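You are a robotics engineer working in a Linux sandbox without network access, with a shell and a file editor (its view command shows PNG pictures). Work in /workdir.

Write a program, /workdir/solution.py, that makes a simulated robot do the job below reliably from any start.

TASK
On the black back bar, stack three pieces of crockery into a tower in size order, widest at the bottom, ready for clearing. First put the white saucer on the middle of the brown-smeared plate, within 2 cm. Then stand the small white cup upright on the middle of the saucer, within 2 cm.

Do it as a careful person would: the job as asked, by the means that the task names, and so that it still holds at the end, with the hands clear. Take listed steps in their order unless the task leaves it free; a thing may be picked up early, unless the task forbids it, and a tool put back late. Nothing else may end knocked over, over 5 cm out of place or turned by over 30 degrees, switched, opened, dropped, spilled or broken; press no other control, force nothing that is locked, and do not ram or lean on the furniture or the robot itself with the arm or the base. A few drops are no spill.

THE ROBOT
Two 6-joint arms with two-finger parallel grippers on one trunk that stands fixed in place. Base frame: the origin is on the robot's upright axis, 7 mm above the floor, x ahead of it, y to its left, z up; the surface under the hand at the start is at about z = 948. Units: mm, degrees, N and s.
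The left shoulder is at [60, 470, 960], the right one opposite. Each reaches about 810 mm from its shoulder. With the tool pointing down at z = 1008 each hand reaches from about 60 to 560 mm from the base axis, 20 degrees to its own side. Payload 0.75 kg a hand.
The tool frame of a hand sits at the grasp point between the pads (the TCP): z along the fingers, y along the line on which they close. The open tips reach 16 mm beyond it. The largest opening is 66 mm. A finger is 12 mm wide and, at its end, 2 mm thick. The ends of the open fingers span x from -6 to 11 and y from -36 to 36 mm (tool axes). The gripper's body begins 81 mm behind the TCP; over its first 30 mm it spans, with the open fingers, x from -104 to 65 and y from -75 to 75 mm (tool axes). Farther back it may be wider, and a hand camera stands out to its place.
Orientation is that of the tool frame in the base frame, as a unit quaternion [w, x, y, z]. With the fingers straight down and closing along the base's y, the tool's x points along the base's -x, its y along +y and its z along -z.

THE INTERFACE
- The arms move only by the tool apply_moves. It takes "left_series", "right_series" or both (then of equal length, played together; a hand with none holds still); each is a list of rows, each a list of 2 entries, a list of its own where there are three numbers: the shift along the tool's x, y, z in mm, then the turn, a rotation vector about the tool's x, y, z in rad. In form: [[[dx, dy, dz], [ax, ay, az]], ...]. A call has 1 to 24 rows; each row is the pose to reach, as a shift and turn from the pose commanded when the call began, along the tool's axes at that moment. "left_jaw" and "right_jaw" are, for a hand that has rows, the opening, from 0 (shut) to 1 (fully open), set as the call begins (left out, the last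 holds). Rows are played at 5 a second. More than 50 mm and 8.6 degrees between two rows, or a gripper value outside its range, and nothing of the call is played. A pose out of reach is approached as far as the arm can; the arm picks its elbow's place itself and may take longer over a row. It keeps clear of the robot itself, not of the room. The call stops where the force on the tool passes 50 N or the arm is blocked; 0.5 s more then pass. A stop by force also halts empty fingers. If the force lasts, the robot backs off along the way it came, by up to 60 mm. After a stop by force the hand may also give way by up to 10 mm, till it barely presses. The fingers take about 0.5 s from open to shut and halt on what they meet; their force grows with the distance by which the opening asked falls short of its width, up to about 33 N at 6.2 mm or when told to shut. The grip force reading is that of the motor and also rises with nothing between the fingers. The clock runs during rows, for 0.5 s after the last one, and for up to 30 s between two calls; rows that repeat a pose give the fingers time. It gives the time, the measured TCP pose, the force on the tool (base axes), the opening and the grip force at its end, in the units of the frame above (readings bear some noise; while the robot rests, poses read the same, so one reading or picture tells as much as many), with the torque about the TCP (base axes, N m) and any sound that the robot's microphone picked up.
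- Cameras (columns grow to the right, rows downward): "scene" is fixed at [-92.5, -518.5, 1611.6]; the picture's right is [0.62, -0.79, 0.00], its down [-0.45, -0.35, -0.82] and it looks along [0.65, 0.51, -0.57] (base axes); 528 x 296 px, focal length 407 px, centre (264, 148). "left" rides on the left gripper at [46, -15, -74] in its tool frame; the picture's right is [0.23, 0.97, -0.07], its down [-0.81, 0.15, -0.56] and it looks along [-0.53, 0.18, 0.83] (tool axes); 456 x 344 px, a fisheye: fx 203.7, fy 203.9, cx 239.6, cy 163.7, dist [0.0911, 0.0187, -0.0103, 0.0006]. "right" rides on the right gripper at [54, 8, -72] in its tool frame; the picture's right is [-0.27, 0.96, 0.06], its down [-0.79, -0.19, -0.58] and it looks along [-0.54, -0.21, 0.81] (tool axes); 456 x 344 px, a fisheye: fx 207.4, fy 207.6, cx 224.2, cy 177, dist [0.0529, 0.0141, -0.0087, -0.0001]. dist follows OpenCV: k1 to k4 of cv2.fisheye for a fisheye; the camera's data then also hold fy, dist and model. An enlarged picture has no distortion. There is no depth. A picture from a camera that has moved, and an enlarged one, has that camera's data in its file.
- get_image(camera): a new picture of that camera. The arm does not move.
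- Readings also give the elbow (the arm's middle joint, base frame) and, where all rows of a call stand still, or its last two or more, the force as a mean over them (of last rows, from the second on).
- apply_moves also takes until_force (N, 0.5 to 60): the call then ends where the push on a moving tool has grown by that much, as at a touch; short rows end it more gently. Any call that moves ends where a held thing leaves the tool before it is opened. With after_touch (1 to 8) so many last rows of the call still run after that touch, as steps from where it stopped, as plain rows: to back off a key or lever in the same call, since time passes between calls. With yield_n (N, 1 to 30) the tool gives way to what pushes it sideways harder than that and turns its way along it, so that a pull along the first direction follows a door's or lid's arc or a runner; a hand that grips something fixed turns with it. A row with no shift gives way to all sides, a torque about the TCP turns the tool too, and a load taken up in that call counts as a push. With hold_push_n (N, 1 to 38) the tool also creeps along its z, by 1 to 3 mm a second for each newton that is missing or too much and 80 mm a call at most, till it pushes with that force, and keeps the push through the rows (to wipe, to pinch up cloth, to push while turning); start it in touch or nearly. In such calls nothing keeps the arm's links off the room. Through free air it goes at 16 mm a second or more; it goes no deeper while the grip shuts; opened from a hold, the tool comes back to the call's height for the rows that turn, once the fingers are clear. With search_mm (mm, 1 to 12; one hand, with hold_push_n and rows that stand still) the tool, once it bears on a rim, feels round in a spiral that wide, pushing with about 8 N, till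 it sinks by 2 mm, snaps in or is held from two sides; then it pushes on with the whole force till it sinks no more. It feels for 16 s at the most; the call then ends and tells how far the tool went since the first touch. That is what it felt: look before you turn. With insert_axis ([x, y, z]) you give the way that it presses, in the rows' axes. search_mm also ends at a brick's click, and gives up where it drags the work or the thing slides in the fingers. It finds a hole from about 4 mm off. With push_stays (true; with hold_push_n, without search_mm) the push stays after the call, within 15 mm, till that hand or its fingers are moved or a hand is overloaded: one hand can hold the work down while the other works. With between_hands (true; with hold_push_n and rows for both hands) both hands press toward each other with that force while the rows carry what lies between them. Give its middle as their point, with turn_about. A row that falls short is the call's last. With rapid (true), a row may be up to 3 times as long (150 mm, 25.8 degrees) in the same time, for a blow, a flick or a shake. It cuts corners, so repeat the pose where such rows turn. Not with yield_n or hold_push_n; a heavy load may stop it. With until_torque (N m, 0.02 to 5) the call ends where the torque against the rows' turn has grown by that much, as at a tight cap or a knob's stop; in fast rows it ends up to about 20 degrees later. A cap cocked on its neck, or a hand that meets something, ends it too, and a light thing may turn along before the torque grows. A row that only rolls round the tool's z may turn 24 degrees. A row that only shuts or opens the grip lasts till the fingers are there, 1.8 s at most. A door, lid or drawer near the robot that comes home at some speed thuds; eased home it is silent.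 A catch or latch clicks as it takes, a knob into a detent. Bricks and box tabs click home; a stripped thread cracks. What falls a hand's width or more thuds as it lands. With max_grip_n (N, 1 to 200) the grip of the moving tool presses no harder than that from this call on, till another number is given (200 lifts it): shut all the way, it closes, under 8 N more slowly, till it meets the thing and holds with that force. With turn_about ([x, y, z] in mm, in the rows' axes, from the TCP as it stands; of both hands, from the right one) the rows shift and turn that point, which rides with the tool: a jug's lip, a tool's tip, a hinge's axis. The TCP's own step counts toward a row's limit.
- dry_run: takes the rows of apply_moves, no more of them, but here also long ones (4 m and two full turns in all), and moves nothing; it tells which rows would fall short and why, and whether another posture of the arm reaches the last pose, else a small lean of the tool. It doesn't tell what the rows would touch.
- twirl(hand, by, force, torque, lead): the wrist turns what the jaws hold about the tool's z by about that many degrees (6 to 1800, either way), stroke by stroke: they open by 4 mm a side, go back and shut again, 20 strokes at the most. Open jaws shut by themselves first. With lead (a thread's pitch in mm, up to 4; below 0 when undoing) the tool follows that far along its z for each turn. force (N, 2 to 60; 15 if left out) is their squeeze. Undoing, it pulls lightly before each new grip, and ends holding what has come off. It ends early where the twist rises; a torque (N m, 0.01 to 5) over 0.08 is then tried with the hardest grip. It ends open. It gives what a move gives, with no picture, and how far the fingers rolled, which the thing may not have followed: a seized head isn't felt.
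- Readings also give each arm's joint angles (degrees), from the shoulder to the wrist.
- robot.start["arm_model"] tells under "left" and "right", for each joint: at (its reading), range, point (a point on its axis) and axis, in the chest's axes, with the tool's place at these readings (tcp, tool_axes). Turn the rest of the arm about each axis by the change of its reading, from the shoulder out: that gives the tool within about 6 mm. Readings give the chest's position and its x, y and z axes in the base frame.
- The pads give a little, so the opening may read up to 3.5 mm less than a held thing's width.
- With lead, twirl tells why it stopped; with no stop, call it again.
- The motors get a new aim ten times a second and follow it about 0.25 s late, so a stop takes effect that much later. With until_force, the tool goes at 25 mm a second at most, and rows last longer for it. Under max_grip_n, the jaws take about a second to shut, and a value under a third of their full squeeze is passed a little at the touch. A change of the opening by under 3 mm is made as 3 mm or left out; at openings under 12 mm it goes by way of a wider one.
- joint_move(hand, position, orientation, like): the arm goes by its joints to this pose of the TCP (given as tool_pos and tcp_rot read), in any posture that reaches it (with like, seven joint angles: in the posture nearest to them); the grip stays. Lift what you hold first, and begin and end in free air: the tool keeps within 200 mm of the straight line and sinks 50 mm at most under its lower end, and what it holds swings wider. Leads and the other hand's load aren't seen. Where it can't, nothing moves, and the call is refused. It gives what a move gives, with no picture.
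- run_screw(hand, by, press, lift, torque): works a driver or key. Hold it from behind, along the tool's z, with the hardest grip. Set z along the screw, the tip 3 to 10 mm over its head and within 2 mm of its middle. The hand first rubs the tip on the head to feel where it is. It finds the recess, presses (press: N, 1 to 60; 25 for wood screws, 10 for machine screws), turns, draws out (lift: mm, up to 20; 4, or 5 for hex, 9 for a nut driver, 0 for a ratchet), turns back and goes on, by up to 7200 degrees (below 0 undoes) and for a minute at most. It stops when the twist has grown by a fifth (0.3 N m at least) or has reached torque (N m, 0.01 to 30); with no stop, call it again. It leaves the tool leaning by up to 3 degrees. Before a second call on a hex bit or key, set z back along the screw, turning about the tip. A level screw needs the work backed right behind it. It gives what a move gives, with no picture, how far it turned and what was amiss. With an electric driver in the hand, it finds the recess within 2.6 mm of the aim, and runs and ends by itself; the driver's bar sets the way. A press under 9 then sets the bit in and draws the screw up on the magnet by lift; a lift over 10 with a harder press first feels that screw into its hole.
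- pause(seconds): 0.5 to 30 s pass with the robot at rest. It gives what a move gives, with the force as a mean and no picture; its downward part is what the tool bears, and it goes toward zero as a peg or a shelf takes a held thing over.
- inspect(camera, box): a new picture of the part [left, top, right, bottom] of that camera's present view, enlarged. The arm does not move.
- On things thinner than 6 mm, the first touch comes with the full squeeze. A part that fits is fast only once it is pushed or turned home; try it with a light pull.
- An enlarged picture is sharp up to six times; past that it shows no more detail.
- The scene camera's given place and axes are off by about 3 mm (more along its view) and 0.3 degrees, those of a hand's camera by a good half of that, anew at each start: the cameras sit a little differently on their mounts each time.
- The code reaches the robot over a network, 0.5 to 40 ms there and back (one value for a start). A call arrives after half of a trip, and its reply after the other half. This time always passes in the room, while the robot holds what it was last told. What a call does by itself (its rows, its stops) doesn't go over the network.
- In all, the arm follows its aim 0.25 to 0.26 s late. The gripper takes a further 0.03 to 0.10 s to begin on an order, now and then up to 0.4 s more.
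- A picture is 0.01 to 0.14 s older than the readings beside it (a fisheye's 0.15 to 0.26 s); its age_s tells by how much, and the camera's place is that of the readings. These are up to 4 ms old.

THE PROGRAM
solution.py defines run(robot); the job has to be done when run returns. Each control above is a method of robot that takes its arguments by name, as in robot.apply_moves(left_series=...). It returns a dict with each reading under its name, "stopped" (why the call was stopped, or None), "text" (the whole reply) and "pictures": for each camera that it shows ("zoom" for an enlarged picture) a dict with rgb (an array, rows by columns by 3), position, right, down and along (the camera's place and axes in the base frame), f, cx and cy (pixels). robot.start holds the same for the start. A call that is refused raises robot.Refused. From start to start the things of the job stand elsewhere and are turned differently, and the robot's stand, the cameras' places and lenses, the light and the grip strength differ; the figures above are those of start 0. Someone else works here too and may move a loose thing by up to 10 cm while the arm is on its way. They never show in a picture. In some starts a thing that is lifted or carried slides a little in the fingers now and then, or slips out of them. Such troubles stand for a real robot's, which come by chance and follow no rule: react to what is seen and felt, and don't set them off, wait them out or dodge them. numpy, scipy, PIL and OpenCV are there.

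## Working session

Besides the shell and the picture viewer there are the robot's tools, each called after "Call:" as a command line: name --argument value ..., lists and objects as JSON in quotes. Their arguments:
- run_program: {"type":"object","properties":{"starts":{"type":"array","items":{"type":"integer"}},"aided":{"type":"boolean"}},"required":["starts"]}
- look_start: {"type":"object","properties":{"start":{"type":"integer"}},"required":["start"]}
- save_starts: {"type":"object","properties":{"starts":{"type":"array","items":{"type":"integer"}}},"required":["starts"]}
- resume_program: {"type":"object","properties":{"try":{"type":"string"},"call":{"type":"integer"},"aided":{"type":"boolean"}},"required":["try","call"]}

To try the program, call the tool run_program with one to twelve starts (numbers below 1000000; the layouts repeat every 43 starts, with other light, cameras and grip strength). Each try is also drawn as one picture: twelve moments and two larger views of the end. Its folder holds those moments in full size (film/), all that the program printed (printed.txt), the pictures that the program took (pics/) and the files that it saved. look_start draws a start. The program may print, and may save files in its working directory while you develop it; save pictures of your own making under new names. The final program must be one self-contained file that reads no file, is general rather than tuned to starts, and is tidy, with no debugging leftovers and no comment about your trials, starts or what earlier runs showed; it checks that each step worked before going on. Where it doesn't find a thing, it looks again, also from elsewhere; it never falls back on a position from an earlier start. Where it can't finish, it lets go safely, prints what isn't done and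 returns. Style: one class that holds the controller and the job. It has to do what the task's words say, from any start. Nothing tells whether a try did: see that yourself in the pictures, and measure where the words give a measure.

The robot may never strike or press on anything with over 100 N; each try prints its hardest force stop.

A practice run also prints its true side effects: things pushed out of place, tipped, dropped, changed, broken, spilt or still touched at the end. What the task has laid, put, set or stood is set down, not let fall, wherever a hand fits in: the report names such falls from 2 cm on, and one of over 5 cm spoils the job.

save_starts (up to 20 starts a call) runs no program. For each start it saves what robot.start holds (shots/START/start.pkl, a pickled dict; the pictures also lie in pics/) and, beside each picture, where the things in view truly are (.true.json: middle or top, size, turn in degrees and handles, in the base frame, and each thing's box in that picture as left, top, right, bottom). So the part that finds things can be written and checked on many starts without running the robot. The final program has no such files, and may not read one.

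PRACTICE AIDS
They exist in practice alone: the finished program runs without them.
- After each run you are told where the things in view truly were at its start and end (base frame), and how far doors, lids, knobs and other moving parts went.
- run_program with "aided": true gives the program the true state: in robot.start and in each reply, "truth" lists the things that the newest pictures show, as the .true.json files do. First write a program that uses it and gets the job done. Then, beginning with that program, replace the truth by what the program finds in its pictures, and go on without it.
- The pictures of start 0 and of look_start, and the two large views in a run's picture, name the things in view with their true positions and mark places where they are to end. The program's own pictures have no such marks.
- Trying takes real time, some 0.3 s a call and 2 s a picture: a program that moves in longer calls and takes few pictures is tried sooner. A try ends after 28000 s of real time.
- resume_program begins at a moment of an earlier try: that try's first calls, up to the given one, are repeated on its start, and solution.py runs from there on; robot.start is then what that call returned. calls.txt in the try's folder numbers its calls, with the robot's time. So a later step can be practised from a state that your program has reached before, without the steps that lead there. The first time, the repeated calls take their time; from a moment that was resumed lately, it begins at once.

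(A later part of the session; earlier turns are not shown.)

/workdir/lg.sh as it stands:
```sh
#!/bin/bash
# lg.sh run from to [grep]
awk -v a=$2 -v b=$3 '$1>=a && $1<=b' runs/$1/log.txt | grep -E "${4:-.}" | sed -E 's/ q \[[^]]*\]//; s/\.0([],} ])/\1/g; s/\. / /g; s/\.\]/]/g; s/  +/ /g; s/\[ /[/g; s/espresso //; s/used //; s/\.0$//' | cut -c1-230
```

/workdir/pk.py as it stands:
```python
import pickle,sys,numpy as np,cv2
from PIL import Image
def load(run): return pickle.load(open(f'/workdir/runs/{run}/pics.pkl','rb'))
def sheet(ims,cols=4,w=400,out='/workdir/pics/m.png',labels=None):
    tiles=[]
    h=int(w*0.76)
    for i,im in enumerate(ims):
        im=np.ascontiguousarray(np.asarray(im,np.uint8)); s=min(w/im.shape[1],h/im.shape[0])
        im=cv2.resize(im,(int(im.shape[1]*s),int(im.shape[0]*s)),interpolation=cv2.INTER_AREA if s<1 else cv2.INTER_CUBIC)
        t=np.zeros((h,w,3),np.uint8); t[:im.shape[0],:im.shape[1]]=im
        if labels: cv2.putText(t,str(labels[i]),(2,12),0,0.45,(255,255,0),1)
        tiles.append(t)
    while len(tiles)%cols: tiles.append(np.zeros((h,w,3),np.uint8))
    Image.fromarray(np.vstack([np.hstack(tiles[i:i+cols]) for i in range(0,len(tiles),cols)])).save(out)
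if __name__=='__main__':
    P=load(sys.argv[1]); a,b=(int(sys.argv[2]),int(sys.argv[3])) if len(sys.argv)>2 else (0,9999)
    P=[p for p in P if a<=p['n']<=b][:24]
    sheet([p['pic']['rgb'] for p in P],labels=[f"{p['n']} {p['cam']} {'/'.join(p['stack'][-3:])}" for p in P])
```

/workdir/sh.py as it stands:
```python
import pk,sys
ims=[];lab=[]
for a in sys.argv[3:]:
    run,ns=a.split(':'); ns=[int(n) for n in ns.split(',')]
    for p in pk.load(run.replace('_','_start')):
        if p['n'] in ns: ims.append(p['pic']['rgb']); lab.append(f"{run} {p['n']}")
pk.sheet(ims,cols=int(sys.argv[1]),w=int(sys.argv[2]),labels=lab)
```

View /workdir/pics/m.png

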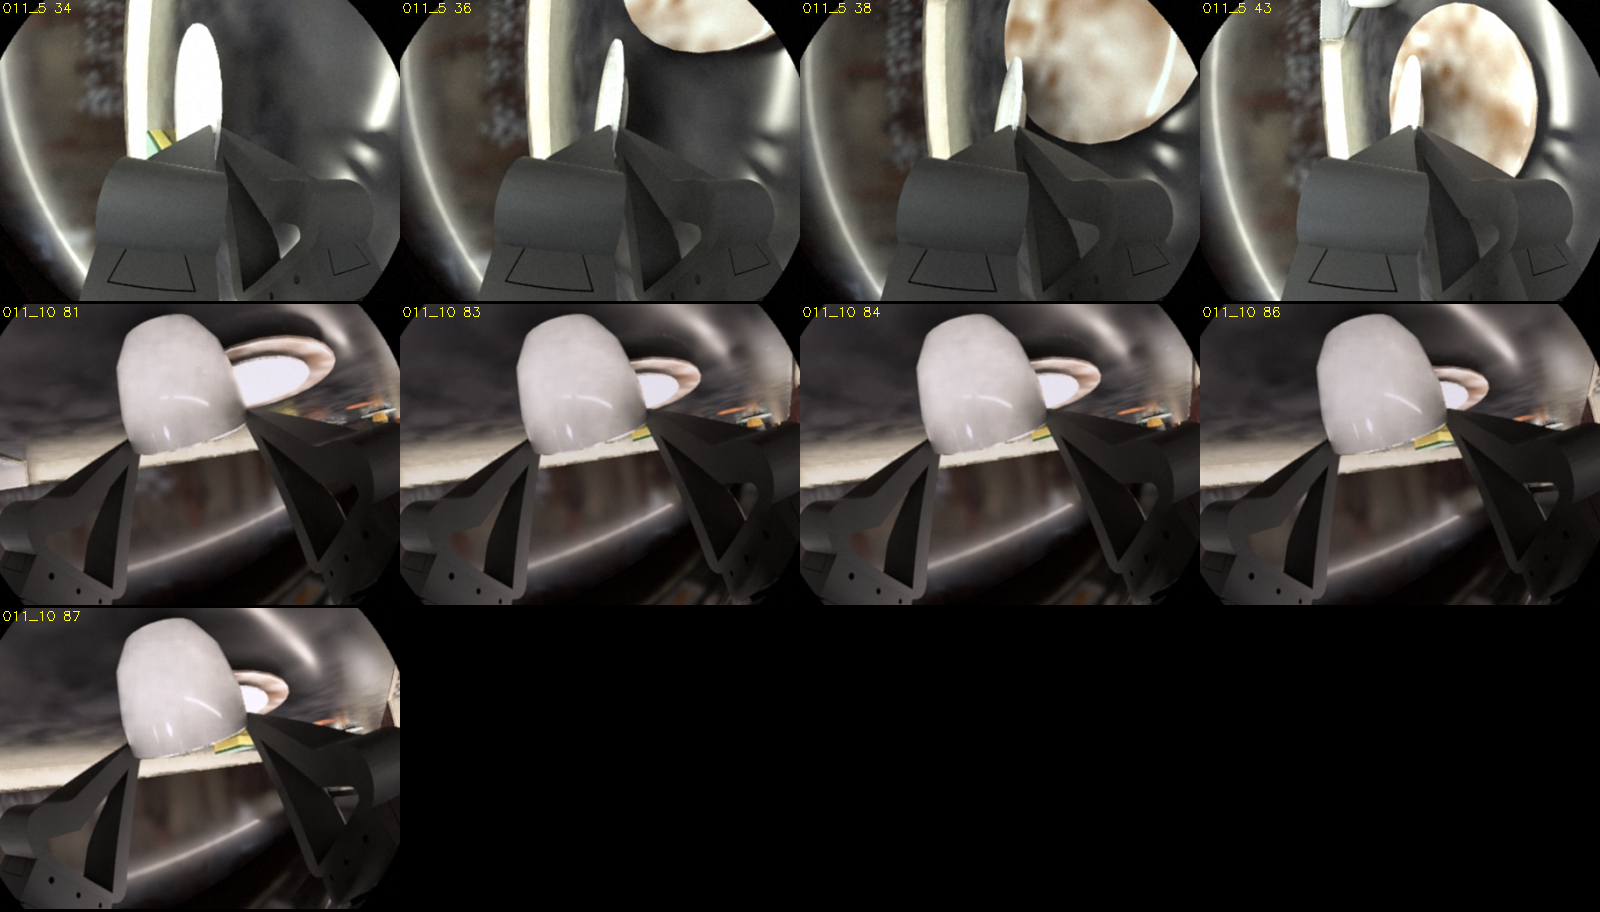

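```bash
cd /workdir && ./lg.sh 011_start6 60 150 'TRUE|track|PRINT|TEXT|SURV|PLAN|touch|jaws' | head -44; echo; ./lg.sh 011_start11 0 45 'SURV|track|touch' | head -5;  echo; ./lg.sh 011_start12 0 65 'SURV'|head -1; echo; ./lg.sh 011_start13 0 170 'SURV|PLAN'; python3 sh.py 4 400 011_11:5,6,7,8 011_12:5,6,7,8
```

```text
60 TRUE saucer [525, 19, 855] 0 114
60 TRUE plate [521, 20, 849] 0 -158
69 SURVEY level 838.9 scale 0.885 handle None {'plate': [516, 24, 839], 'cup': [357, -163, 838], 'saucer': [520, 23, 845]} {'saucer': [4, -0, 6]}
69 PLAN cup {'hand': 'left', 'tilt': 50, 'swing': 0, 'effort': 2}
71 track cup [360.3 -173.3 849.8] [1.3 2 ] sup 0.89 strain 1
72 TRUE cup [394, -225, 867] 0 -11
73 TRUE cup [394, -226, 867] 0 -11
73 track cup [384.6 -214.4 850.6] [1.2 2.7] sup 0.88 strain 0.4
73 PRINT Looking again: the cup has been moved.
74 TRUE cup [408, -257, 867] 0 -11
78 SURVEY level 838.9 scale 0.885 handle None {'plate': [516, 24, 839], 'cup': [395, -252, 838], 'saucer': [520, 24, 845]} {'saucer': [4, -0, 6]}
78 PLAN cup {'hand': 'right', 'tilt': 50, 'swing': 0, 'effort': 5.254463901810311}
80 track cup [401.2 -254.9 847.3] [-3.3 3.8] sup 0.9 strain 1
82 track cup [400.3 -254.9 846.6] [-4.8 3.8] sup 0.97 strain 0.4
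84 PRINT Looking again: the cup is not where it was.
91 SURVEY level 838.9 scale 0.885 handle None {'plate': [516, 24, 839], 'cup': [395, -252, 838], 'saucer': [520, 23, 845]} {'saucer': [4, -0, 6]}
91 PLAN cup {'hand': 'right', 'tilt': 50, 'swing': 0, 'effort': 17.255999111535488}
93 track cup [401.3 -255.2 846.9] [-3 3.5] sup 0.92 strain 0.9
95 track cup [400.3 -254.8 845.6] [-4.9 3.9] sup 0.97 strain 0.5
97 PRINT Looking again: the cup is not where it was.
104 SURVEY level 838.9 scale 0.885 handle None {'plate': [516, 24, 839], 'cup': [395, -252, 838], 'saucer': [520, 23, 845]} {'saucer': [4, -0, 6]}
104 PLAN cup {'hand': 'right', 'tilt': 50, 'swing': 22, 'effort': 19.6}
106 track cup [400.1 -257.3 843.2] [-4.1 3.1] sup 0.93 strain 1
108 track cup [399 -257.8 840.9] [-5.7 2.9] sup 0.96 strain 0.4
110 track cup [388.4 -261.8 846.4] [-5.3 2.6] sup 0.47 strain 1.6
114 TRUE cup [406, -256, 867] 0 -12
114 jaws 0 50.7
115 TRUE cup [401, -253, 903] 0 -11
117 TRUE cup [422, -214, 902] 1 -9
119 TRUE cup [448, -168, 884] 10 -7
121 TRUE cup [474, -108, 883] 10 -3
123 TRUE saucer [528, 23, 855] 0 113
123 TRUE cup [500, -34, 882] 14 0
125 track plate [520.6 22.8 842.2] [-6 2.9] sup 0.94 strain 0.9
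126 TRUE saucer [544, 91, 855] 0 119
126 TRUE cup [531, 27, 877] 15 2
126 TRUE plate [541, 79, 849] 0 -145
127 TRUE saucer [543, 94, 856] 2 120
127 TRUE cup [532, 29, 877] 14 2
127 TRUE plate [542, 82, 851] 2 -144
128 TRUE plate [542, 82, 850] 2 -144
129 touch 33.7
130 TRUE saucer [543, 95, 855] 0 120
130 TRUE cup [533, 31, 876] 15 6

9 SURVEY level 869.6 scale 0.935 handle 5 {'plate': [414, 17, 870], 'cup': [576, 17, 869], 'saucer': [414, 12, 876]} {'saucer': [0, -4, 7]}
12 track cup [577.1 24.3 882.4] [-1.6 0.7] sup 0.96 strain 1.1
15 track cup [573.7 26.6 882.1] [-2.9 -0.5] sup 0.99 strain 0.3
17 track cup [571.4 28.3 880.6] [-3.2 -0.4] sup 0.62 strain 0.4
28 track plate [409.5 28.7 881.9] [-1.6 -0.7] sup 0.98 strain 0.9

48 SURVEY level 959.7 scale 1.031 handle None {} {}

17 SURVEY level 839.2 scale 0.902 handle None {'cup': [482, -187, 839], 'saucer': [287, 133, 839], 'plate': [318, -106, 839]} {}
17 PLAN saucer {'hand': 'right', 'tilt': 65, 'swing': 0, 'effort': 10.619217941173297}
86 SURVEY level 844.7 scale 0.899 handle None {'plate': [313, -111, 845], 'cup': [478, -191, 844], 'saucer': [318, -108, 851]} {'saucer': [5, 3, 6]}
86 PLAN cup {'hand': 'right', 'tilt': 50, 'swing': 0, 'effort': 2}
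168 SURVEY level 844.7 scale 0.899 handle 55 {'plate': [323, -121, 860], 'saucer': [328, -115, 866], 'cup': [326, -123, 872]} {'saucer': [4, 5, 6], 'cup': [3, -2, 13]}
```

View /workdir/pics/m.png

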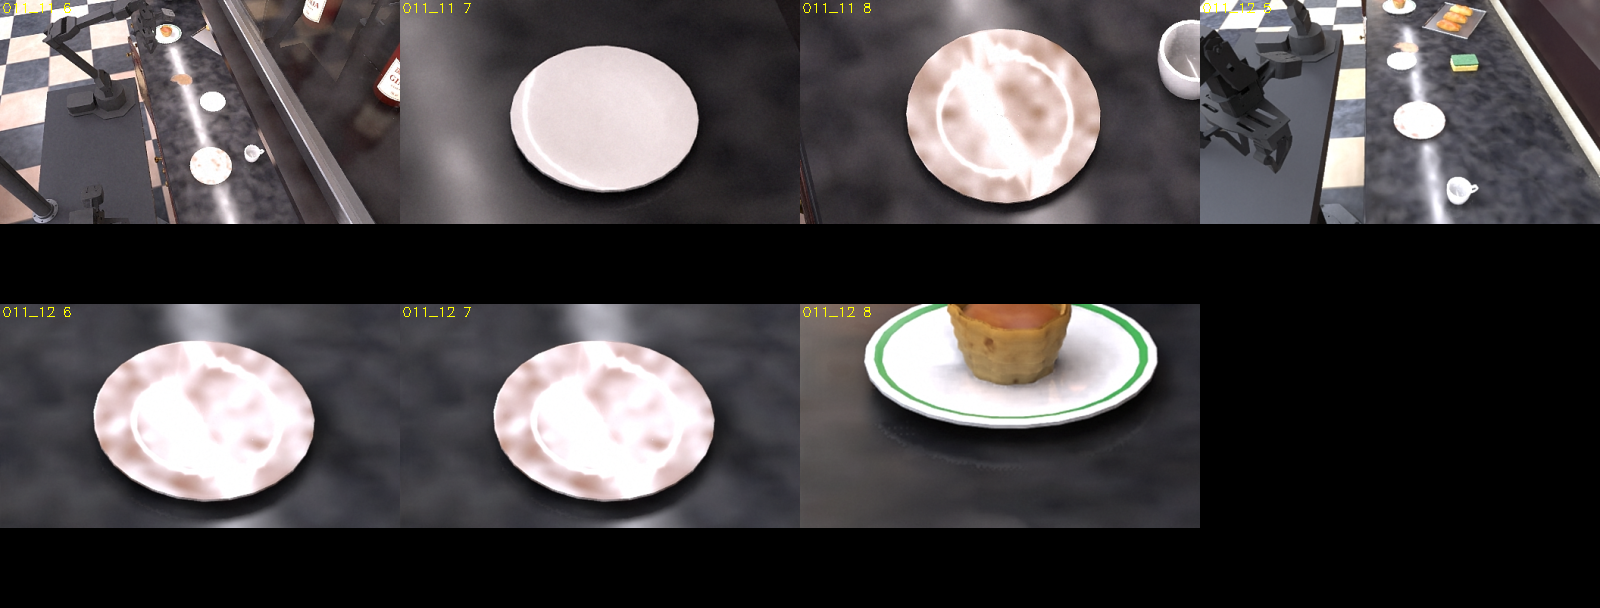

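```bash
cd /workdir && ls && wc -l vis.py arm.py job.py dbg.py && cat vis.py
```

```text
arm.py
base.py
dbg.py
dev.py
e1.py
e2.py
e3.py
e4.py
e5.py
job.py
job_old.py
lg.sh
mont.py
mot.py
pics
pk.py
rep.py
runs
sh.py
shots
solution.py
start0
t1.py
t2.py
t3.py
t4.py
t5.py
t6.py
t7.py
t8.py
tab.py
vis.py
  291 vis.py
  216 arm.py
  580 job.py
   56 dbg.py
 1143 total
import cv2
import numpy as np
from scipy import ndimage
from scipy.spatial.transform import Rotation

UP = np.array([0.0, 0.0, 1.0])
# Outer profiles (radius, height) of the set of crockery at scale 1; the scale is measured.
PROFILES = {
    "saucer": np.array([[34.0, 0.0], [60.0, 9.5], [60.0, 12.3]]),
    "plate": np.array([[50.0, 0.0], [84.8, 11.0], [84.8, 14.4]]),
    "cup": np.array([[19.0, 0.0], [26.0, 12.0], [30.2, 31.0], [31.0, 53.8]]),
}
# How a piece rests off the middle of the one below it: (offset, height of its foot, outward lean in degrees).
RESTS = {
    "saucer": np.array([[16, 7, 0], [40, 10, -5], [60, 13, -10], [80, 13, -6], [95, 10, 14], [115, 7, 12], [145, 2, 4]], float),
    "cup": np.array([[10, 7, 0], [20, 8.5, -4], [35, 11, -10], [60, 12, -10]], float),
}
HANDLE = np.array([[37, 43], [43, 43], [46, 37], [49, 29], [46, 22], [42, 16], [35, 14]], float)


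def unit(v):
    v = np.asarray(v, float)
    return v / np.linalg.norm(v, axis=-1, keepdims=True)


def turn(rotvec):
    return Rotation.from_rotvec(rotvec).as_matrix()


def wrap(degrees):
    return (degrees + 180) % 360 - 180


def across(axis):
    """Two unit vectors at right angles to axis and to each other."""
    first = unit(np.cross([0.0, 1.0, 0.0] if abs(axis[1]) < 0.9 else [1.0, 0.0, 0.0], axis))
    return first, np.cross(axis, first)


def project(pic, points):
    """Pixels at which a picture shows points of the base frame."""
    d = np.asarray(points, float) - pic["position"]
    x, y, z = d @ pic["right"], d @ pic["down"], d @ pic["along"]
    if pic.get("model") == "fisheye":
        r = np.hypot(x, y) + 1e-9
        t = np.arctan2(r, z)
        gain = t * (1 + sum(k * np.minimum(t, 1.5) ** (2 * i + 2) for i, k in enumerate(pic["dist"]))) / r
    else:
        gain = 1 / np.maximum(z, 1e-6)
    return np.stack([pic["cx"] - 0.5 + pic["f"] * gain * x,
                     pic["cy"] - 0.5 + pic.get("fy", pic["f"]) * gain * y], -1)


def rays(pic, pixels):
    """Unit lines of sight, in the base frame, of a picture's pixels."""
    pixels = np.asarray(pixels, float)
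    x = (pixels[..., 0] + 0.5 - pic["cx"]) / pic["f"]
    y = (pixels[..., 1] + 0.5 - pic["cy"]) / pic.get("fy", pic["f"])
    z = np.ones_like(x)
    if pic.get("model") == "fisheye":
        r = np.hypot(x, y) + 1e-9
        t = r
        for _ in range(10):
            t = r / (1 + sum(k * np.minimum(t, 1.5) ** (2 * i + 2) for i, k in enumerate(pic["dist"])))
        x, y, z = x / r * np.sin(t), y / r * np.sin(t), np.cos(t)
    return unit(x[..., None] * pic["right"] + y[..., None] * pic["down"] + z[..., None] * pic["along"])


def sample(image, pixels):
    """Values of a one-channel image between its pixels; nan outside."""
    return ndimage.map_coordinates(image, [pixels[..., 1], pixels[..., 0]], order=1, cval=np.nan)


def hide(pic, bodies):
    """Mark the parts of a picture that convex bodies, given by their corners, cover."""
    mask = np.zeros(np.shape(pic["rgb"])[:2], np.uint8)
    for corners in bodies:
        ahead = corners[(corners - pic["position"]) @ pic["along"] > 2]
        if len(ahead) > 2:
            cv2.fillConvexPoly(mask, cv2.convexHull(np.clip(project(pic, ahead), -2e4, 2e4).astype(np.int32)), 1)
    return dict(pic, hidden=cv2.dilate(mask, np.ones((11, 11))).astype(np.float32) + pic.get("hidden", 0))


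def in_sight(pic, pixels):
    return sample(pic.get("hidden", 0 * channel(pic, "red")), pixels) < 0.5


def channel(pic, name):
    """'white' is high on clean china only, 'bright' on smeared china too."""
    if name not in pic:
        rgb = cv2.GaussianBlur(np.asarray(pic["rgb"], np.float32), (0, 0), 0.6)
        pic["white"], pic["bright"] = rgb.min(2), rgb.max(2)
        pic["red"], pic["green"], pic["blue"] = rgb[..., 0], rgb[..., 1], rgb[..., 2]
    return pic[name]


def circle(piece, radius, height, count=48):
    """Points on a ring about a piece's axis; radius and height are at scale 1."""
    a, b = across(piece["axis"])
    t = np.arange(count)[:, None] * 2 * np.pi / count
    return piece["foot"] + piece["scale"] * (height * piece["axis"] + radius * (np.cos(t) * a + np.sin(t) * b))


def surface(piece):
    return np.vstack([circle(piece, r, h, 72) for r, h in PROFILES[piece["kind"]]])


def make_piece(kind, foot, scale, axis=UP):
    return {"kind": kind, "foot": np.array(foot, float), "scale": float(scale), "axis": unit(axis)}


def apart(first, second):
    """The level distance between two pieces' feet."""
    return np.linalg.norm((first["foot"] - second["foot"])[:2])


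def fit_outline(pic, guess, slack, reach, count=72):
    """Fit a piece's outline to the bright-to-dark edges of a picture.

    slack: how far (sideways mm, height mm, lean degrees, scale) the piece may be from the guess.
    reach: how far from the guessed outline edges are sought, in mm.
    """
    image = channel(pic, "bright" if guess["kind"] == "plate" else "white")
    eye = np.asarray(pic["position"], float)
    top = PROFILES[guess["kind"]][-1, 1]
    pivot = guess["foot"] + guess["axis"] * top * guess["scale"]
    view = unit(pivot - eye)
    plane = np.array(across(view))
    lean = np.array(across(guess["axis"]))
    sigma = np.array([slack[0], slack[0], slack[1], np.radians(slack[2]), np.radians(slack[2]), slack[3]])

    def piece_at(x):
        x = x * sigma
        axis, scale = unit(guess["axis"] + x[3:5] @ lean), guess["scale"] + x[5]
        shift = x[:2] @ lean + x[2] * guess["axis"]
        return make_piece(guess["kind"], pivot + shift - axis * top * scale, scale, axis)

    def flat(x):
        d = surface(piece_at(x)) - eye
        return d @ plane.T / np.maximum(d @ view, 5.0)[:, None]

    def pixels(points):
        return project(pic, eye + 100 * (view + points @ plane))

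    x = np.zeros(6)
    pixel = 1e-3 / max(np.sqrt(abs(np.linalg.det(pixels(1e-3 * np.eye(2)) - pixels(np.zeros(2))))), 1e-3)
    width = float(np.clip(reach / np.linalg.norm(pivot - eye) / pixel, 3.0, 80.0))
    widths = [width, width] + [w for w in width * 0.55 ** np.arange(1, 7) if w > 3] + [3.0, 3.0]
    for width in widths:
        hull = cv2.convexHull((flat(x) * 1e3).astype(np.float32))[:, 0].astype(float) / 1e3
        sides = np.roll(hull, -1, 0) - hull
        lengths = np.linalg.norm(sides, axis=1)
        ends = np.cumsum(lengths)
        at = (np.arange(count) + 0.5) / count * ends[-1]
        i = np.searchsorted(ends, at)
        points = hull[i] + sides[i] * (1 - (ends[i] - at) / lengths[i])[:, None]
        normals = unit(sides[i][:, ::-1] * [1, -1])
        steps = np.arange(-np.ceil(width) - 2, np.ceil(width) + 2.1, 0.5)
        lines = sample(image, pixels(points[:, None] + normals[:, None] * (steps * pixel)[:, None]))
        drop = np.nan_to_num(lines[:, :-6] - lines[:, 6:] + lines[:, 2:-4] - lines[:, 4:-2]) / 1.5
        steps = steps[3:-3]
        j = np.argmax((drop * (1 - 0.5 * (steps / width) ** 2))[:, 1:-1], 1) + 1
        rows = np.arange(count)
        before, peak, after = drop[rows, j - 1], drop[rows, j], drop[rows, j + 1]
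        offset = steps[j] + 0.25 * np.clip((after - before) / np.maximum(2 * peak - before - after, 1e-3), -2, 2)
        shown = in_sight(pic, pixels(points))
        strong = peak > max(10.0, 0.2 * np.percentile(peak, 75))
        strong &= shown & in_sight(pic, pixels(points + normals * offset[:, None] * pixel))
        edge = (points * normals).sum(1) + offset * pixel

        def misfit(x):
            return ((flat(x) @ normals.T).max(0) - edge) / pixel

        for tolerance in np.array([0.6, 0.3, 0.15]) * width:
            r = misfit(x)
            slope = np.stack([(misfit(x + 0.01 * e) - r) / 0.01 for e in np.eye(6)], 1)
            weight = strong / (1 + (r / tolerance) ** 2) ** 2 / (0.5 * width) ** 2
            x = x - np.linalg.solve(slope.T * weight @ slope + np.eye(6), slope.T @ (weight * r) + x)
            x = np.clip(x, -5, 5)
    size = ends[-1] / pixel / (2 * np.pi)
    hits = strong & (abs(misfit(x)) < 0.5 + 0.012 * size)
    return dict(piece_at(x), support=hits.sum() / max(shown.sum(), 0.55 * count), size=size, strain=np.abs(x).max(), hits=hits,
                contrast=np.median(peak[hits]) if hits.any() else 0.0, outline=pixels(points), res=misfit(x))


def ring_centres(pic, height, radius, near, within, count):
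    """Likely centres of a bright level ring at a height, best first, as (votes, x, y)."""
    if "edges" not in pic:
        grey = channel(pic, "red")
        rows, columns = np.nonzero(cv2.Canny(grey.astype(np.uint8), 60, 120, L2gradient=True))
        uphill = unit(np.stack([ndimage.gaussian_filter(grey, 1.0, order=order)[rows, columns] + 1e-6
                                for order in ((0, 1), (1, 0))], 1))
        at = np.stack([columns, rows], 1)
        pic["edges"] = rays(pic, [at, at + uphill[:, ::-1] * [1, -1], at + uphill])[:, in_sight(pic, at)]
    sight = pic["edges"][:, (pic["edges"][..., 2] < -0.1).all(0)]
    point, along, inward = pic["position"][:2] + sight[..., :2] * (height - pic["position"][2]) / sight[..., 2:]
    length = np.linalg.norm(along - point, axis=1)
    normal = (along - point)[:, ::-1] * [1, -1] / length[:, None]
    votes = point + radius * normal * np.sign((normal * (inward - point)).sum(1))[:, None]
    bins = [near[i] + np.arange(-within, within + 4.0, 4.0) for i in (0, 1)]
    tally = np.histogram2d(votes[:, 0], votes[:, 1], bins, weights=np.minimum(length / radius, 0.2))[0]
    tally = ndimage.gaussian_filter(tally, 0.6 + radius / 80)
    i, j = np.nonzero((tally == ndimage.maximum_filter(tally, 9)) & (tally > 0.012))
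    return sorted(zip(tally[i, j], bins[0][i] + 2, bins[1][j] + 2), reverse=True)[:count]


def smear(pic, piece):
    """How brown the china inside an outline is; infinite where it is no china or holds food."""
    radius, top = PROFILES[piece["kind"]][-1]
    at = project(pic, [circle(piece, radius * part, top - 5 * (1 - part), 36) for part in np.linspace(0.05, 0.88, 18)])
    rgb = 1 + np.nan_to_num(np.stack([sample(channel(pic, name), at) for name in ("red", "green", "blue")], -1))
    shown = in_sight(pic, at)
    if shown.mean() < 0.1:
        return np.inf
    lit = shown & (rgb[..., 0] >= 0.5 * np.percentile(rgb[shown, 0], 90))
    white = rgb[shown & (rgb.min(-1) >= np.percentile(rgb[shown].min(-1), 88))].mean(0)
    red, green, blue = np.moveaxis(rgb / white, -1, 0)
    warmth = (red - blue) / red
    food = ((warmth > 0.5) & lit & (red > 0.7))[:9].mean() > 0.06
    green_band = np.percentile((green - red) * lit, 60, axis=1)[12:].max() > 0.05
    if white.mean() < 90 or np.ptp(white) > 0.3 * white.max() or food or green_band:
        return np.inf
    return np.percentile(warmth[lit], 88)


def looks_right(pic, piece):
    return smear(pic, piece) < {"saucer": 0.07, "cup": 0.2, "plate": 0.5}[piece["kind"]]


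def search(pic, kind, level, scale, near, within, slack, count=6, axis=UP):
    """Outlines of a kind that stand at a level near a place, best first."""
    radius, top = PROFILES[kind][-1] * scale
    found = [fit_outline(pic, make_piece(kind, [x, y, level], scale, axis), slack, 0.25 * radius + 3)
             for _, x, y in ring_centres(pic, level + top, radius, near, within, count)]
    distinct = []
    for piece in sorted(found, key=lambda piece: -piece["support"]):
        if piece["support"] > 0.45 and all(apart(piece, other) > radius for other in distinct):
            distinct.append(piece)
    return distinct


def find_rim(pic, kind, base, within):
    """Where a piece's rim shows best if the piece rests on or against another one, china on china."""
    a, b = across(base["axis"])
    radius, top = PROFILES[kind][-1]
    image = channel(pic, "white")
    t = np.arange(40)[:, None] * 2 * np.pi / 40
    spokes = np.cos(t) * a + np.sin(t) * b
    centre = np.zeros(2)
    coarse = 1.25 if kind == "cup" else 3.0
    for extent, step in ((within, coarse), (coarse, coarse / 4)):
        line = np.arange(-extent, extent + step / 2, step)
        shifts = centre + np.stack(np.meshgrid(line, line), -1).reshape(-1, 2)
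        offset = np.linalg.norm(shifts, axis=1, keepdims=True) + 1e-6
        rise, lean = (np.interp(offset, RESTS[kind][:, 0], RESTS[kind][:, i]) for i in (1, 2))
        feet = base["foot"] + base["scale"] * (shifts @ [a, b] + rise * base["axis"])
        axes = unit(base["axis"] + np.tan(np.radians(lean)) * (shifts @ [a, b]) / offset)
        out = unit(spokes - (axes @ spokes.T / (axes @ base["axis"])[:, None])[..., None] * base["axis"])

        def ring(extra):
            return sample(image, project(pic, (feet + base["scale"] * top * axes)[:, None] + base["scale"] * (radius + extra) * out))

        if kind == "cup":
            lip = ring(-1.5)
            contrast = np.minimum(lip - ring(-5.0), 2 * (lip - ring(2.0)) + 0.04 * lip) / (lip + 20) / 0.08
        else:
            inside = ring(-1.0 - 0.7 * step)
            contrast = (inside - ring(1.5 + 0.7 * step)) / (inside + 60) / 0.08
        scores = np.clip(np.nan_to_num(contrast), -1, 1).mean(1)
        best = np.argmax(scores)
        centre = shifts[best]
    return dict(make_piece(kind, feet[best], base["scale"], axes[best]), support=scores[best])


def handle_bearing(pic, cup):
    """The direction (degrees) in which a cup's handle stands out; None where its body hides it."""
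    image = channel(pic, "white")
    body = cv2.convexHull(project(pic, np.vstack([circle(cup, r + 3, h) for r, h in PROFILES["cup"] * [1, 1.05]]))
                          .astype(np.float32))
    china = np.nanmedian(sample(image, project(pic, circle(cup, 20, 40))))
    loops = project(pic, [circle(cup, r, h, 72) for r, h in HANDLE])
    beside = np.array([[cv2.pointPolygonTest(body, (float(u), float(v)), False) < 0 for u, v in ring] for ring in loops])
    values = sample(image, loops)
    beside &= np.isfinite(values)
    if not beside.any():
        return None
    ground = np.median(values[beside])
    score = np.where(beside, np.clip(4 * (values - ground) / max(china - ground, 20) - 1.6, -1, 1), 0).mean(0)
    best = np.argmax(ndimage.gaussian_filter1d(score, 0.7, mode="wrap"))
    out = circle(cup, 1, 0, 72)[best] - cup["foot"]
    return np.degrees(np.arctan2(out[1], out[0])) if score[best] > 0.15 else None
```

```bash
cd /workdir && cat arm.py
```

```text
HANDS = ("left", "right")
FULL_OPENING = 66.0
TIP = 16.0
BAR_HEIGHT = 938.0  # above the floor, at scale 1; only a first guess
FLOOR = -7.0
SEAT = {"saucer": 7.0, "cup": 14.0}  # how high a stacked piece's foot is above the bar, at scale 1
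LONGEST_SPAN = 600.0  # shoulder to wrist
NEAREST_WRIST = 165.0  # from the waist's axis
SCOOP_TILT, CARRY_TILT, SCOOP_OPENING = 51.0, 65.0, 22.0
CUP_GRIP = 39.0  # above the cup's foot, at scale 1
CARRY_GAP = 37.0  # between a carried piece and the bar
STANDOFF = {"saucer": 0.0, "cup": 70.0}  # short of the plate, where the hand's camera sees it past the load
SWINGS = (0, 22, -22, 40, -40, 60, -60)
ROUNDS = 12
# Corners of a shut finger, in tool axes.
FINGER = np.array([[x, y, z] for z, half, thick in ((17, 6, 3), (-38, 20, 27), (-62, 22, 35))
                   for x in (-half, half) for y in (-1, thick)], float)
# Balls of 12 mm radius that outline the hand, in tool axes.
HAND_OUTLINE = np.array([[x, y, z] for x in (-20, 15) for y in (-63, -30, 0, 30, 63) for z in (-93, -105)]
                        + [[0, y, z] for y, z in ((-40, -30), (40, -30), (-55, -60), (55, -60))]
                        + [[x, y, z] for x, z in ((53, -78), (-60, -95), (-92, -93), (-92, -130)) for y in (-15, 15)],
                        float)
# How far a piece may be from where it is expected: sideways mm, height mm, lean degrees, scale.
SCENE_SLACK = (12, 1, 0.5, 0.015)
HAND_SLACK = (15, 12, 4, 1e-4)
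CARRY_SLACK = (14, 5, 2, 1e-4)
CLOSE_SLACK = (7, 4, 1.5, 1e-4)


class Setback(Exception):
    """A step did not work out, so the robot has to look at the bar again."""


class CrockeryStacker:
    def __init__(self, robot):
        self.robot = robot
        self.now = robot.start
        self.shoulder, self.command, self.target, self.bent = {}, {}, {}, {}
        for hand in HANDS:
            model = robot.start["arm_model"][hand]
            joints = np.array([model["point"][i] for i in (1, 3, 5)] + [model["tcp"]], float)
            self.shoulder[hand] = joints[0] + robot.start["chest position"]
            self.links = np.linalg.norm(np.diff(joints, axis=0), axis=1)
        self.way = {hand: np.zeros(4, int) for hand in HANDS}
        self.trim = {hand: np.zeros((2, 4)) for hand in HANDS}
        self.eye = np.array(robot.start["pictures"]["scene"]["position"], float)
        self.level = self.scale = self.handle = None
        self.gauged = False
        self.where, self.tower = {}, {}
        self.stood, self.failures = [], []
        self.load = self.attempt = None
        self.tip_error = 0.0

    # ---- arm model

    def tool(self, hand):
        """The TCP's position and axes as last read."""
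        w, x, y, z = self.now[hand + "_tcp_rot"]
        return np.array(self.now[hand + "_tool_pos"], float), Rotation.from_quat([x, y, z, w]).as_matrix()

    def axes(self, hand, pose):
        """Tool axes of a pose (x, y, z, tilt away from the shoulder, roll, swing out of the arm's plane)."""
        d = pose[:3] - self.shoulder[hand]
        heading = np.degrees(np.arctan2(d[1], d[0])) + pose[5]
        return Rotation.from_euler("ZYZ", [heading, 180 - pose[3], pose[4]], degrees=True).as_matrix()

    def posture(self, hand, position, axes):
        """Waist, shoulder, elbow and wrist angles (degrees, upward positive) and the joints' places."""
        upper, fore, last = self.links
        shoulder, wrist = self.shoulder[hand], position - last * axes[:, 2]
        d = wrist - shoulder
        out, span = unit(d * [1, 1, 0]), min(np.linalg.norm(d), upper + fore - 0.1)
        rise = np.arctan2(d[2], d @ out)
        first = rise + np.arccos((upper ** 2 + span ** 2 - fore ** 2) / (2 * upper * span))
        second = rise - np.arccos((fore ** 2 + span ** 2 - upper ** 2) / (2 * fore * span))
        third = np.arctan2(axes[2, 2], axes[:, 2] @ out)
        elbow = shoulder + upper * (np.cos(first) * out + np.sin(first) * UP)
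        angles = np.degrees([np.arctan2(d[1], d[0]), first, second - first, third - second])
        return angles, [shoulder, shoulder, elbow, wrist], np.cross(out, UP)

    def lead(self, hand, position, axes):
        """The command that brings the soft joints to a pose, each from the side it comes from."""
        _, pivots, hinge = self.posture(hand, position, axes)
        load = np.linalg.norm((position - self.shoulder[hand])[:2]) / 500
        band = np.array([[-0.15, -0.1 * load, -0.2, -0.15], [0.15, 2.0 * load, 0.65, 0.4]]) + self.trim[hand]
        extra = np.radians(band[self.way[hand], range(4)])
        for j in (3, 2, 1, 0):
            bend = turn((hinge if j else UP) * extra[j])
            position, axes = pivots[j] + bend @ (position - pivots[j]), bend @ axes
        return position, axes

    def aim(self, hand, point, up, tool_point, tool_up, swing):
        """The pose that lays a point and a direction of the tool on a point and a direction of the room."""
        pose = np.r_[point, 0.0, 0.0, swing]
        for _ in range(5):
            pose[3:5] = 90.0, 0.0
            pose[3] = np.degrees(np.arccos(-tool_up[2]) - np.arctan2(up @ self.axes(hand, pose)[:, 2], up[2]))
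            seen = up @ self.axes(hand, pose)
            pose[4] = np.degrees(np.angle(complex(*seen[:2]) / complex(*tool_up[:2])))
            pose[:3] = point - self.axes(hand, pose) @ tool_point
        return pose

    def stretch(self, hand, pose):
        """How far the wrist is from the shoulder, and from the waist's axis."""
        d = pose[:3] - self.links[2] * self.axes(hand, pose)[:, 2] - self.shoulder[hand]
        return np.linalg.norm(d), np.linalg.norm(d[:2])

    def drawn_in(self, hand, pose):
        """The pose, drawn toward the shoulder as far as the arm's length demands."""
        pose = np.array(pose, float)
        back = unit((self.shoulder[hand] - pose[:3]) * [1, 1, 0])
        for _ in range(8):
            pose[:3] += back * max(0.0, self.stretch(hand, pose)[0] - LONGEST_SPAN)
        return pose

    def feasible(self, hand, pose):
        span, radius = self.stretch(hand, pose)
        if span > LONGEST_SPAN + 0.5 or radius < NEAREST_WRIST:
            return False
        if pose[5] == 0:
            return True
        axes = self.axes(hand, pose)
        _, pivots, hinge = self.posture(hand, pose[:3], axes)
        forearm = unit(pivots[3] - pivots[2])
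        straight = np.array([np.cross(forearm, hinge), -hinge, forearm])
        twist, bend, roll = Rotation.from_matrix(straight @ axes).as_euler("ZYZ", degrees=True)
        roll = wrap(twist + roll - pose[4]) + pose[4] - twist
        return abs(twist) < 160 and 12 < bend < 115 and abs(roll) < 160

    def clearance(self, hand, pose, pieces):
        """The least gap between the hand at a pose and any of the pieces."""
        points = pose[:3] + HAND_OUTLINE @ self.axes(hand, pose).T
        gaps = [100.0]
        for piece in pieces:
            radius, top = PROFILES[piece["kind"]][-1] * self.scale
            d = points - piece["foot"]
            radius += 15 * (piece["kind"] == "cup")
            gaps.append(np.maximum(np.linalg.norm(d[:, :2], axis=1) - radius, d[:, 2] - top).min() - 12)
        return min(gaps)

    # ---- motion

    def play(self, hand, goals, opening=None, **options):
        """Send commanded poses as rows; False if the robot stopped early."""
        path = [self.command[hand]]
        for position, axes in goals:
            start, start_axes = path[-1]
            twist = Rotation.from_matrix(start_axes.T @ axes).as_rotvec()
            parts = int(max(np.linalg.norm(position - start) / 45, np.linalg.norm(twist) / np.radians(7.0))) + 1
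            path += [(start + (position - start) * i / parts, start_axes @ turn(twist * i / parts))
                     for i in range(1, parts + 1)]
        if opening is not None:
            options[hand + "_jaw"] = float(np.clip(opening / FULL_OPENING, 0, 1))
        for first in range(1, len(path), 20):
            start, start_axes = self.command[hand]
            chunk = path[first:first + 20]
            options[hand + "_series"] = [[((position - start) @ start_axes).tolist(),
                                          Rotation.from_matrix(start_axes.T @ axes).as_rotvec().tolist()]
                                         for position, axes in chunk]
            self.now = self.robot.apply_moves(**options)
            if self.now["stopped"] or "commanded pose is now" in self.now["text"]:
                self.command[hand] = self.tool(hand)
                return False
            self.command[hand] = chunk[-1]
        return True

    def move(self, hand, pose, step=25.0, opening=None, free=True, arc=False, **options):
        """Move in a line to a pose, step mm a row; in free air, learn how far the joints lag."""
        start, pose = self.target[hand], self.drawn_in(hand, pose)
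        ends = [complex(*(end[:2] - self.shoulder[hand][:2])) for end in (start, pose)]
        count = int(max(np.linalg.norm(pose[:3] - start[:3]) / step, np.abs(pose[3:] - start[3:]).max() * 5 / step)) + 1
        begin = self.posture(hand, *self.tool(hand))[0]
        angles = begin if free else self.bent[hand]
        poses, goals = [], []
        for i in range(1, count + 1):
            between = start + (pose - start) * i / count
            if arc:
                place = ends[0] * (ends[1] / ends[0]) ** (i / count)
                between[:2] = self.shoulder[hand][:2] + [place.real, place.imag]
            poses.append(self.drawn_in(hand, between))
            position, axes = poses[-1][:3], self.axes(hand, poses[-1])
            wanted = self.posture(hand, position, axes)[0]
            moving = abs(wanted - angles) > 0.12
            self.way[hand] = np.where(moving, wanted > angles, self.way[hand])
            angles = self.bent[hand] = np.where(moving, wanted, angles)
            goals.append(self.lead(hand, position, axes))
        done = self.play(hand, goals + goals[-1:], opening, **options)
        position, axes = self.tool(hand)
        if not done:
            pose = min(poses, key=lambda other: np.linalg.norm(self.axes(hand, other) - axes))
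            pose[:3] = position
        elif free:
            error = np.clip(wanted - self.posture(hand, position, axes)[0], -1, 1) * (abs(wanted - begin) > 0.12)
            self.trim[hand][self.way[hand], range(4)] += 0.5 * error
            self.trim[hand] = np.clip(self.trim[hand], -1.2, 1.2)
        self.target[hand] = pose
        return done

    def jaws(self, hand, opening, rows=3, **options):
        return self.play(hand, [self.command[hand]] * rows, opening, **options)

    def take_command(self, hand):
        """Point a hand straight down where it is, by the joints, so that its commanded pose is known."""
        position, axes = self.tool(hand)
        pose = np.r_[position + 4 * UP, 0.0, 0.0, 0.0]
        pose[4] = np.degrees(Rotation.from_matrix(self.axes(hand, pose).T @ axes).as_rotvec()[2])
        self.target[hand] = pose
        x, y, z, w = Rotation.from_matrix(self.axes(hand, pose)).as_quat()
        try:
            self.now = self.robot.joint_move(hand=hand, position=pose[:3].tolist(), orientation=[w, x, y, z],
                                             like=self.now[hand + "_joint angles"])
            self.command[hand] = pose[:3].copy(), self.axes(hand, pose)
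        except self.robot.Refused:
            self.command[hand] = position, axes
```

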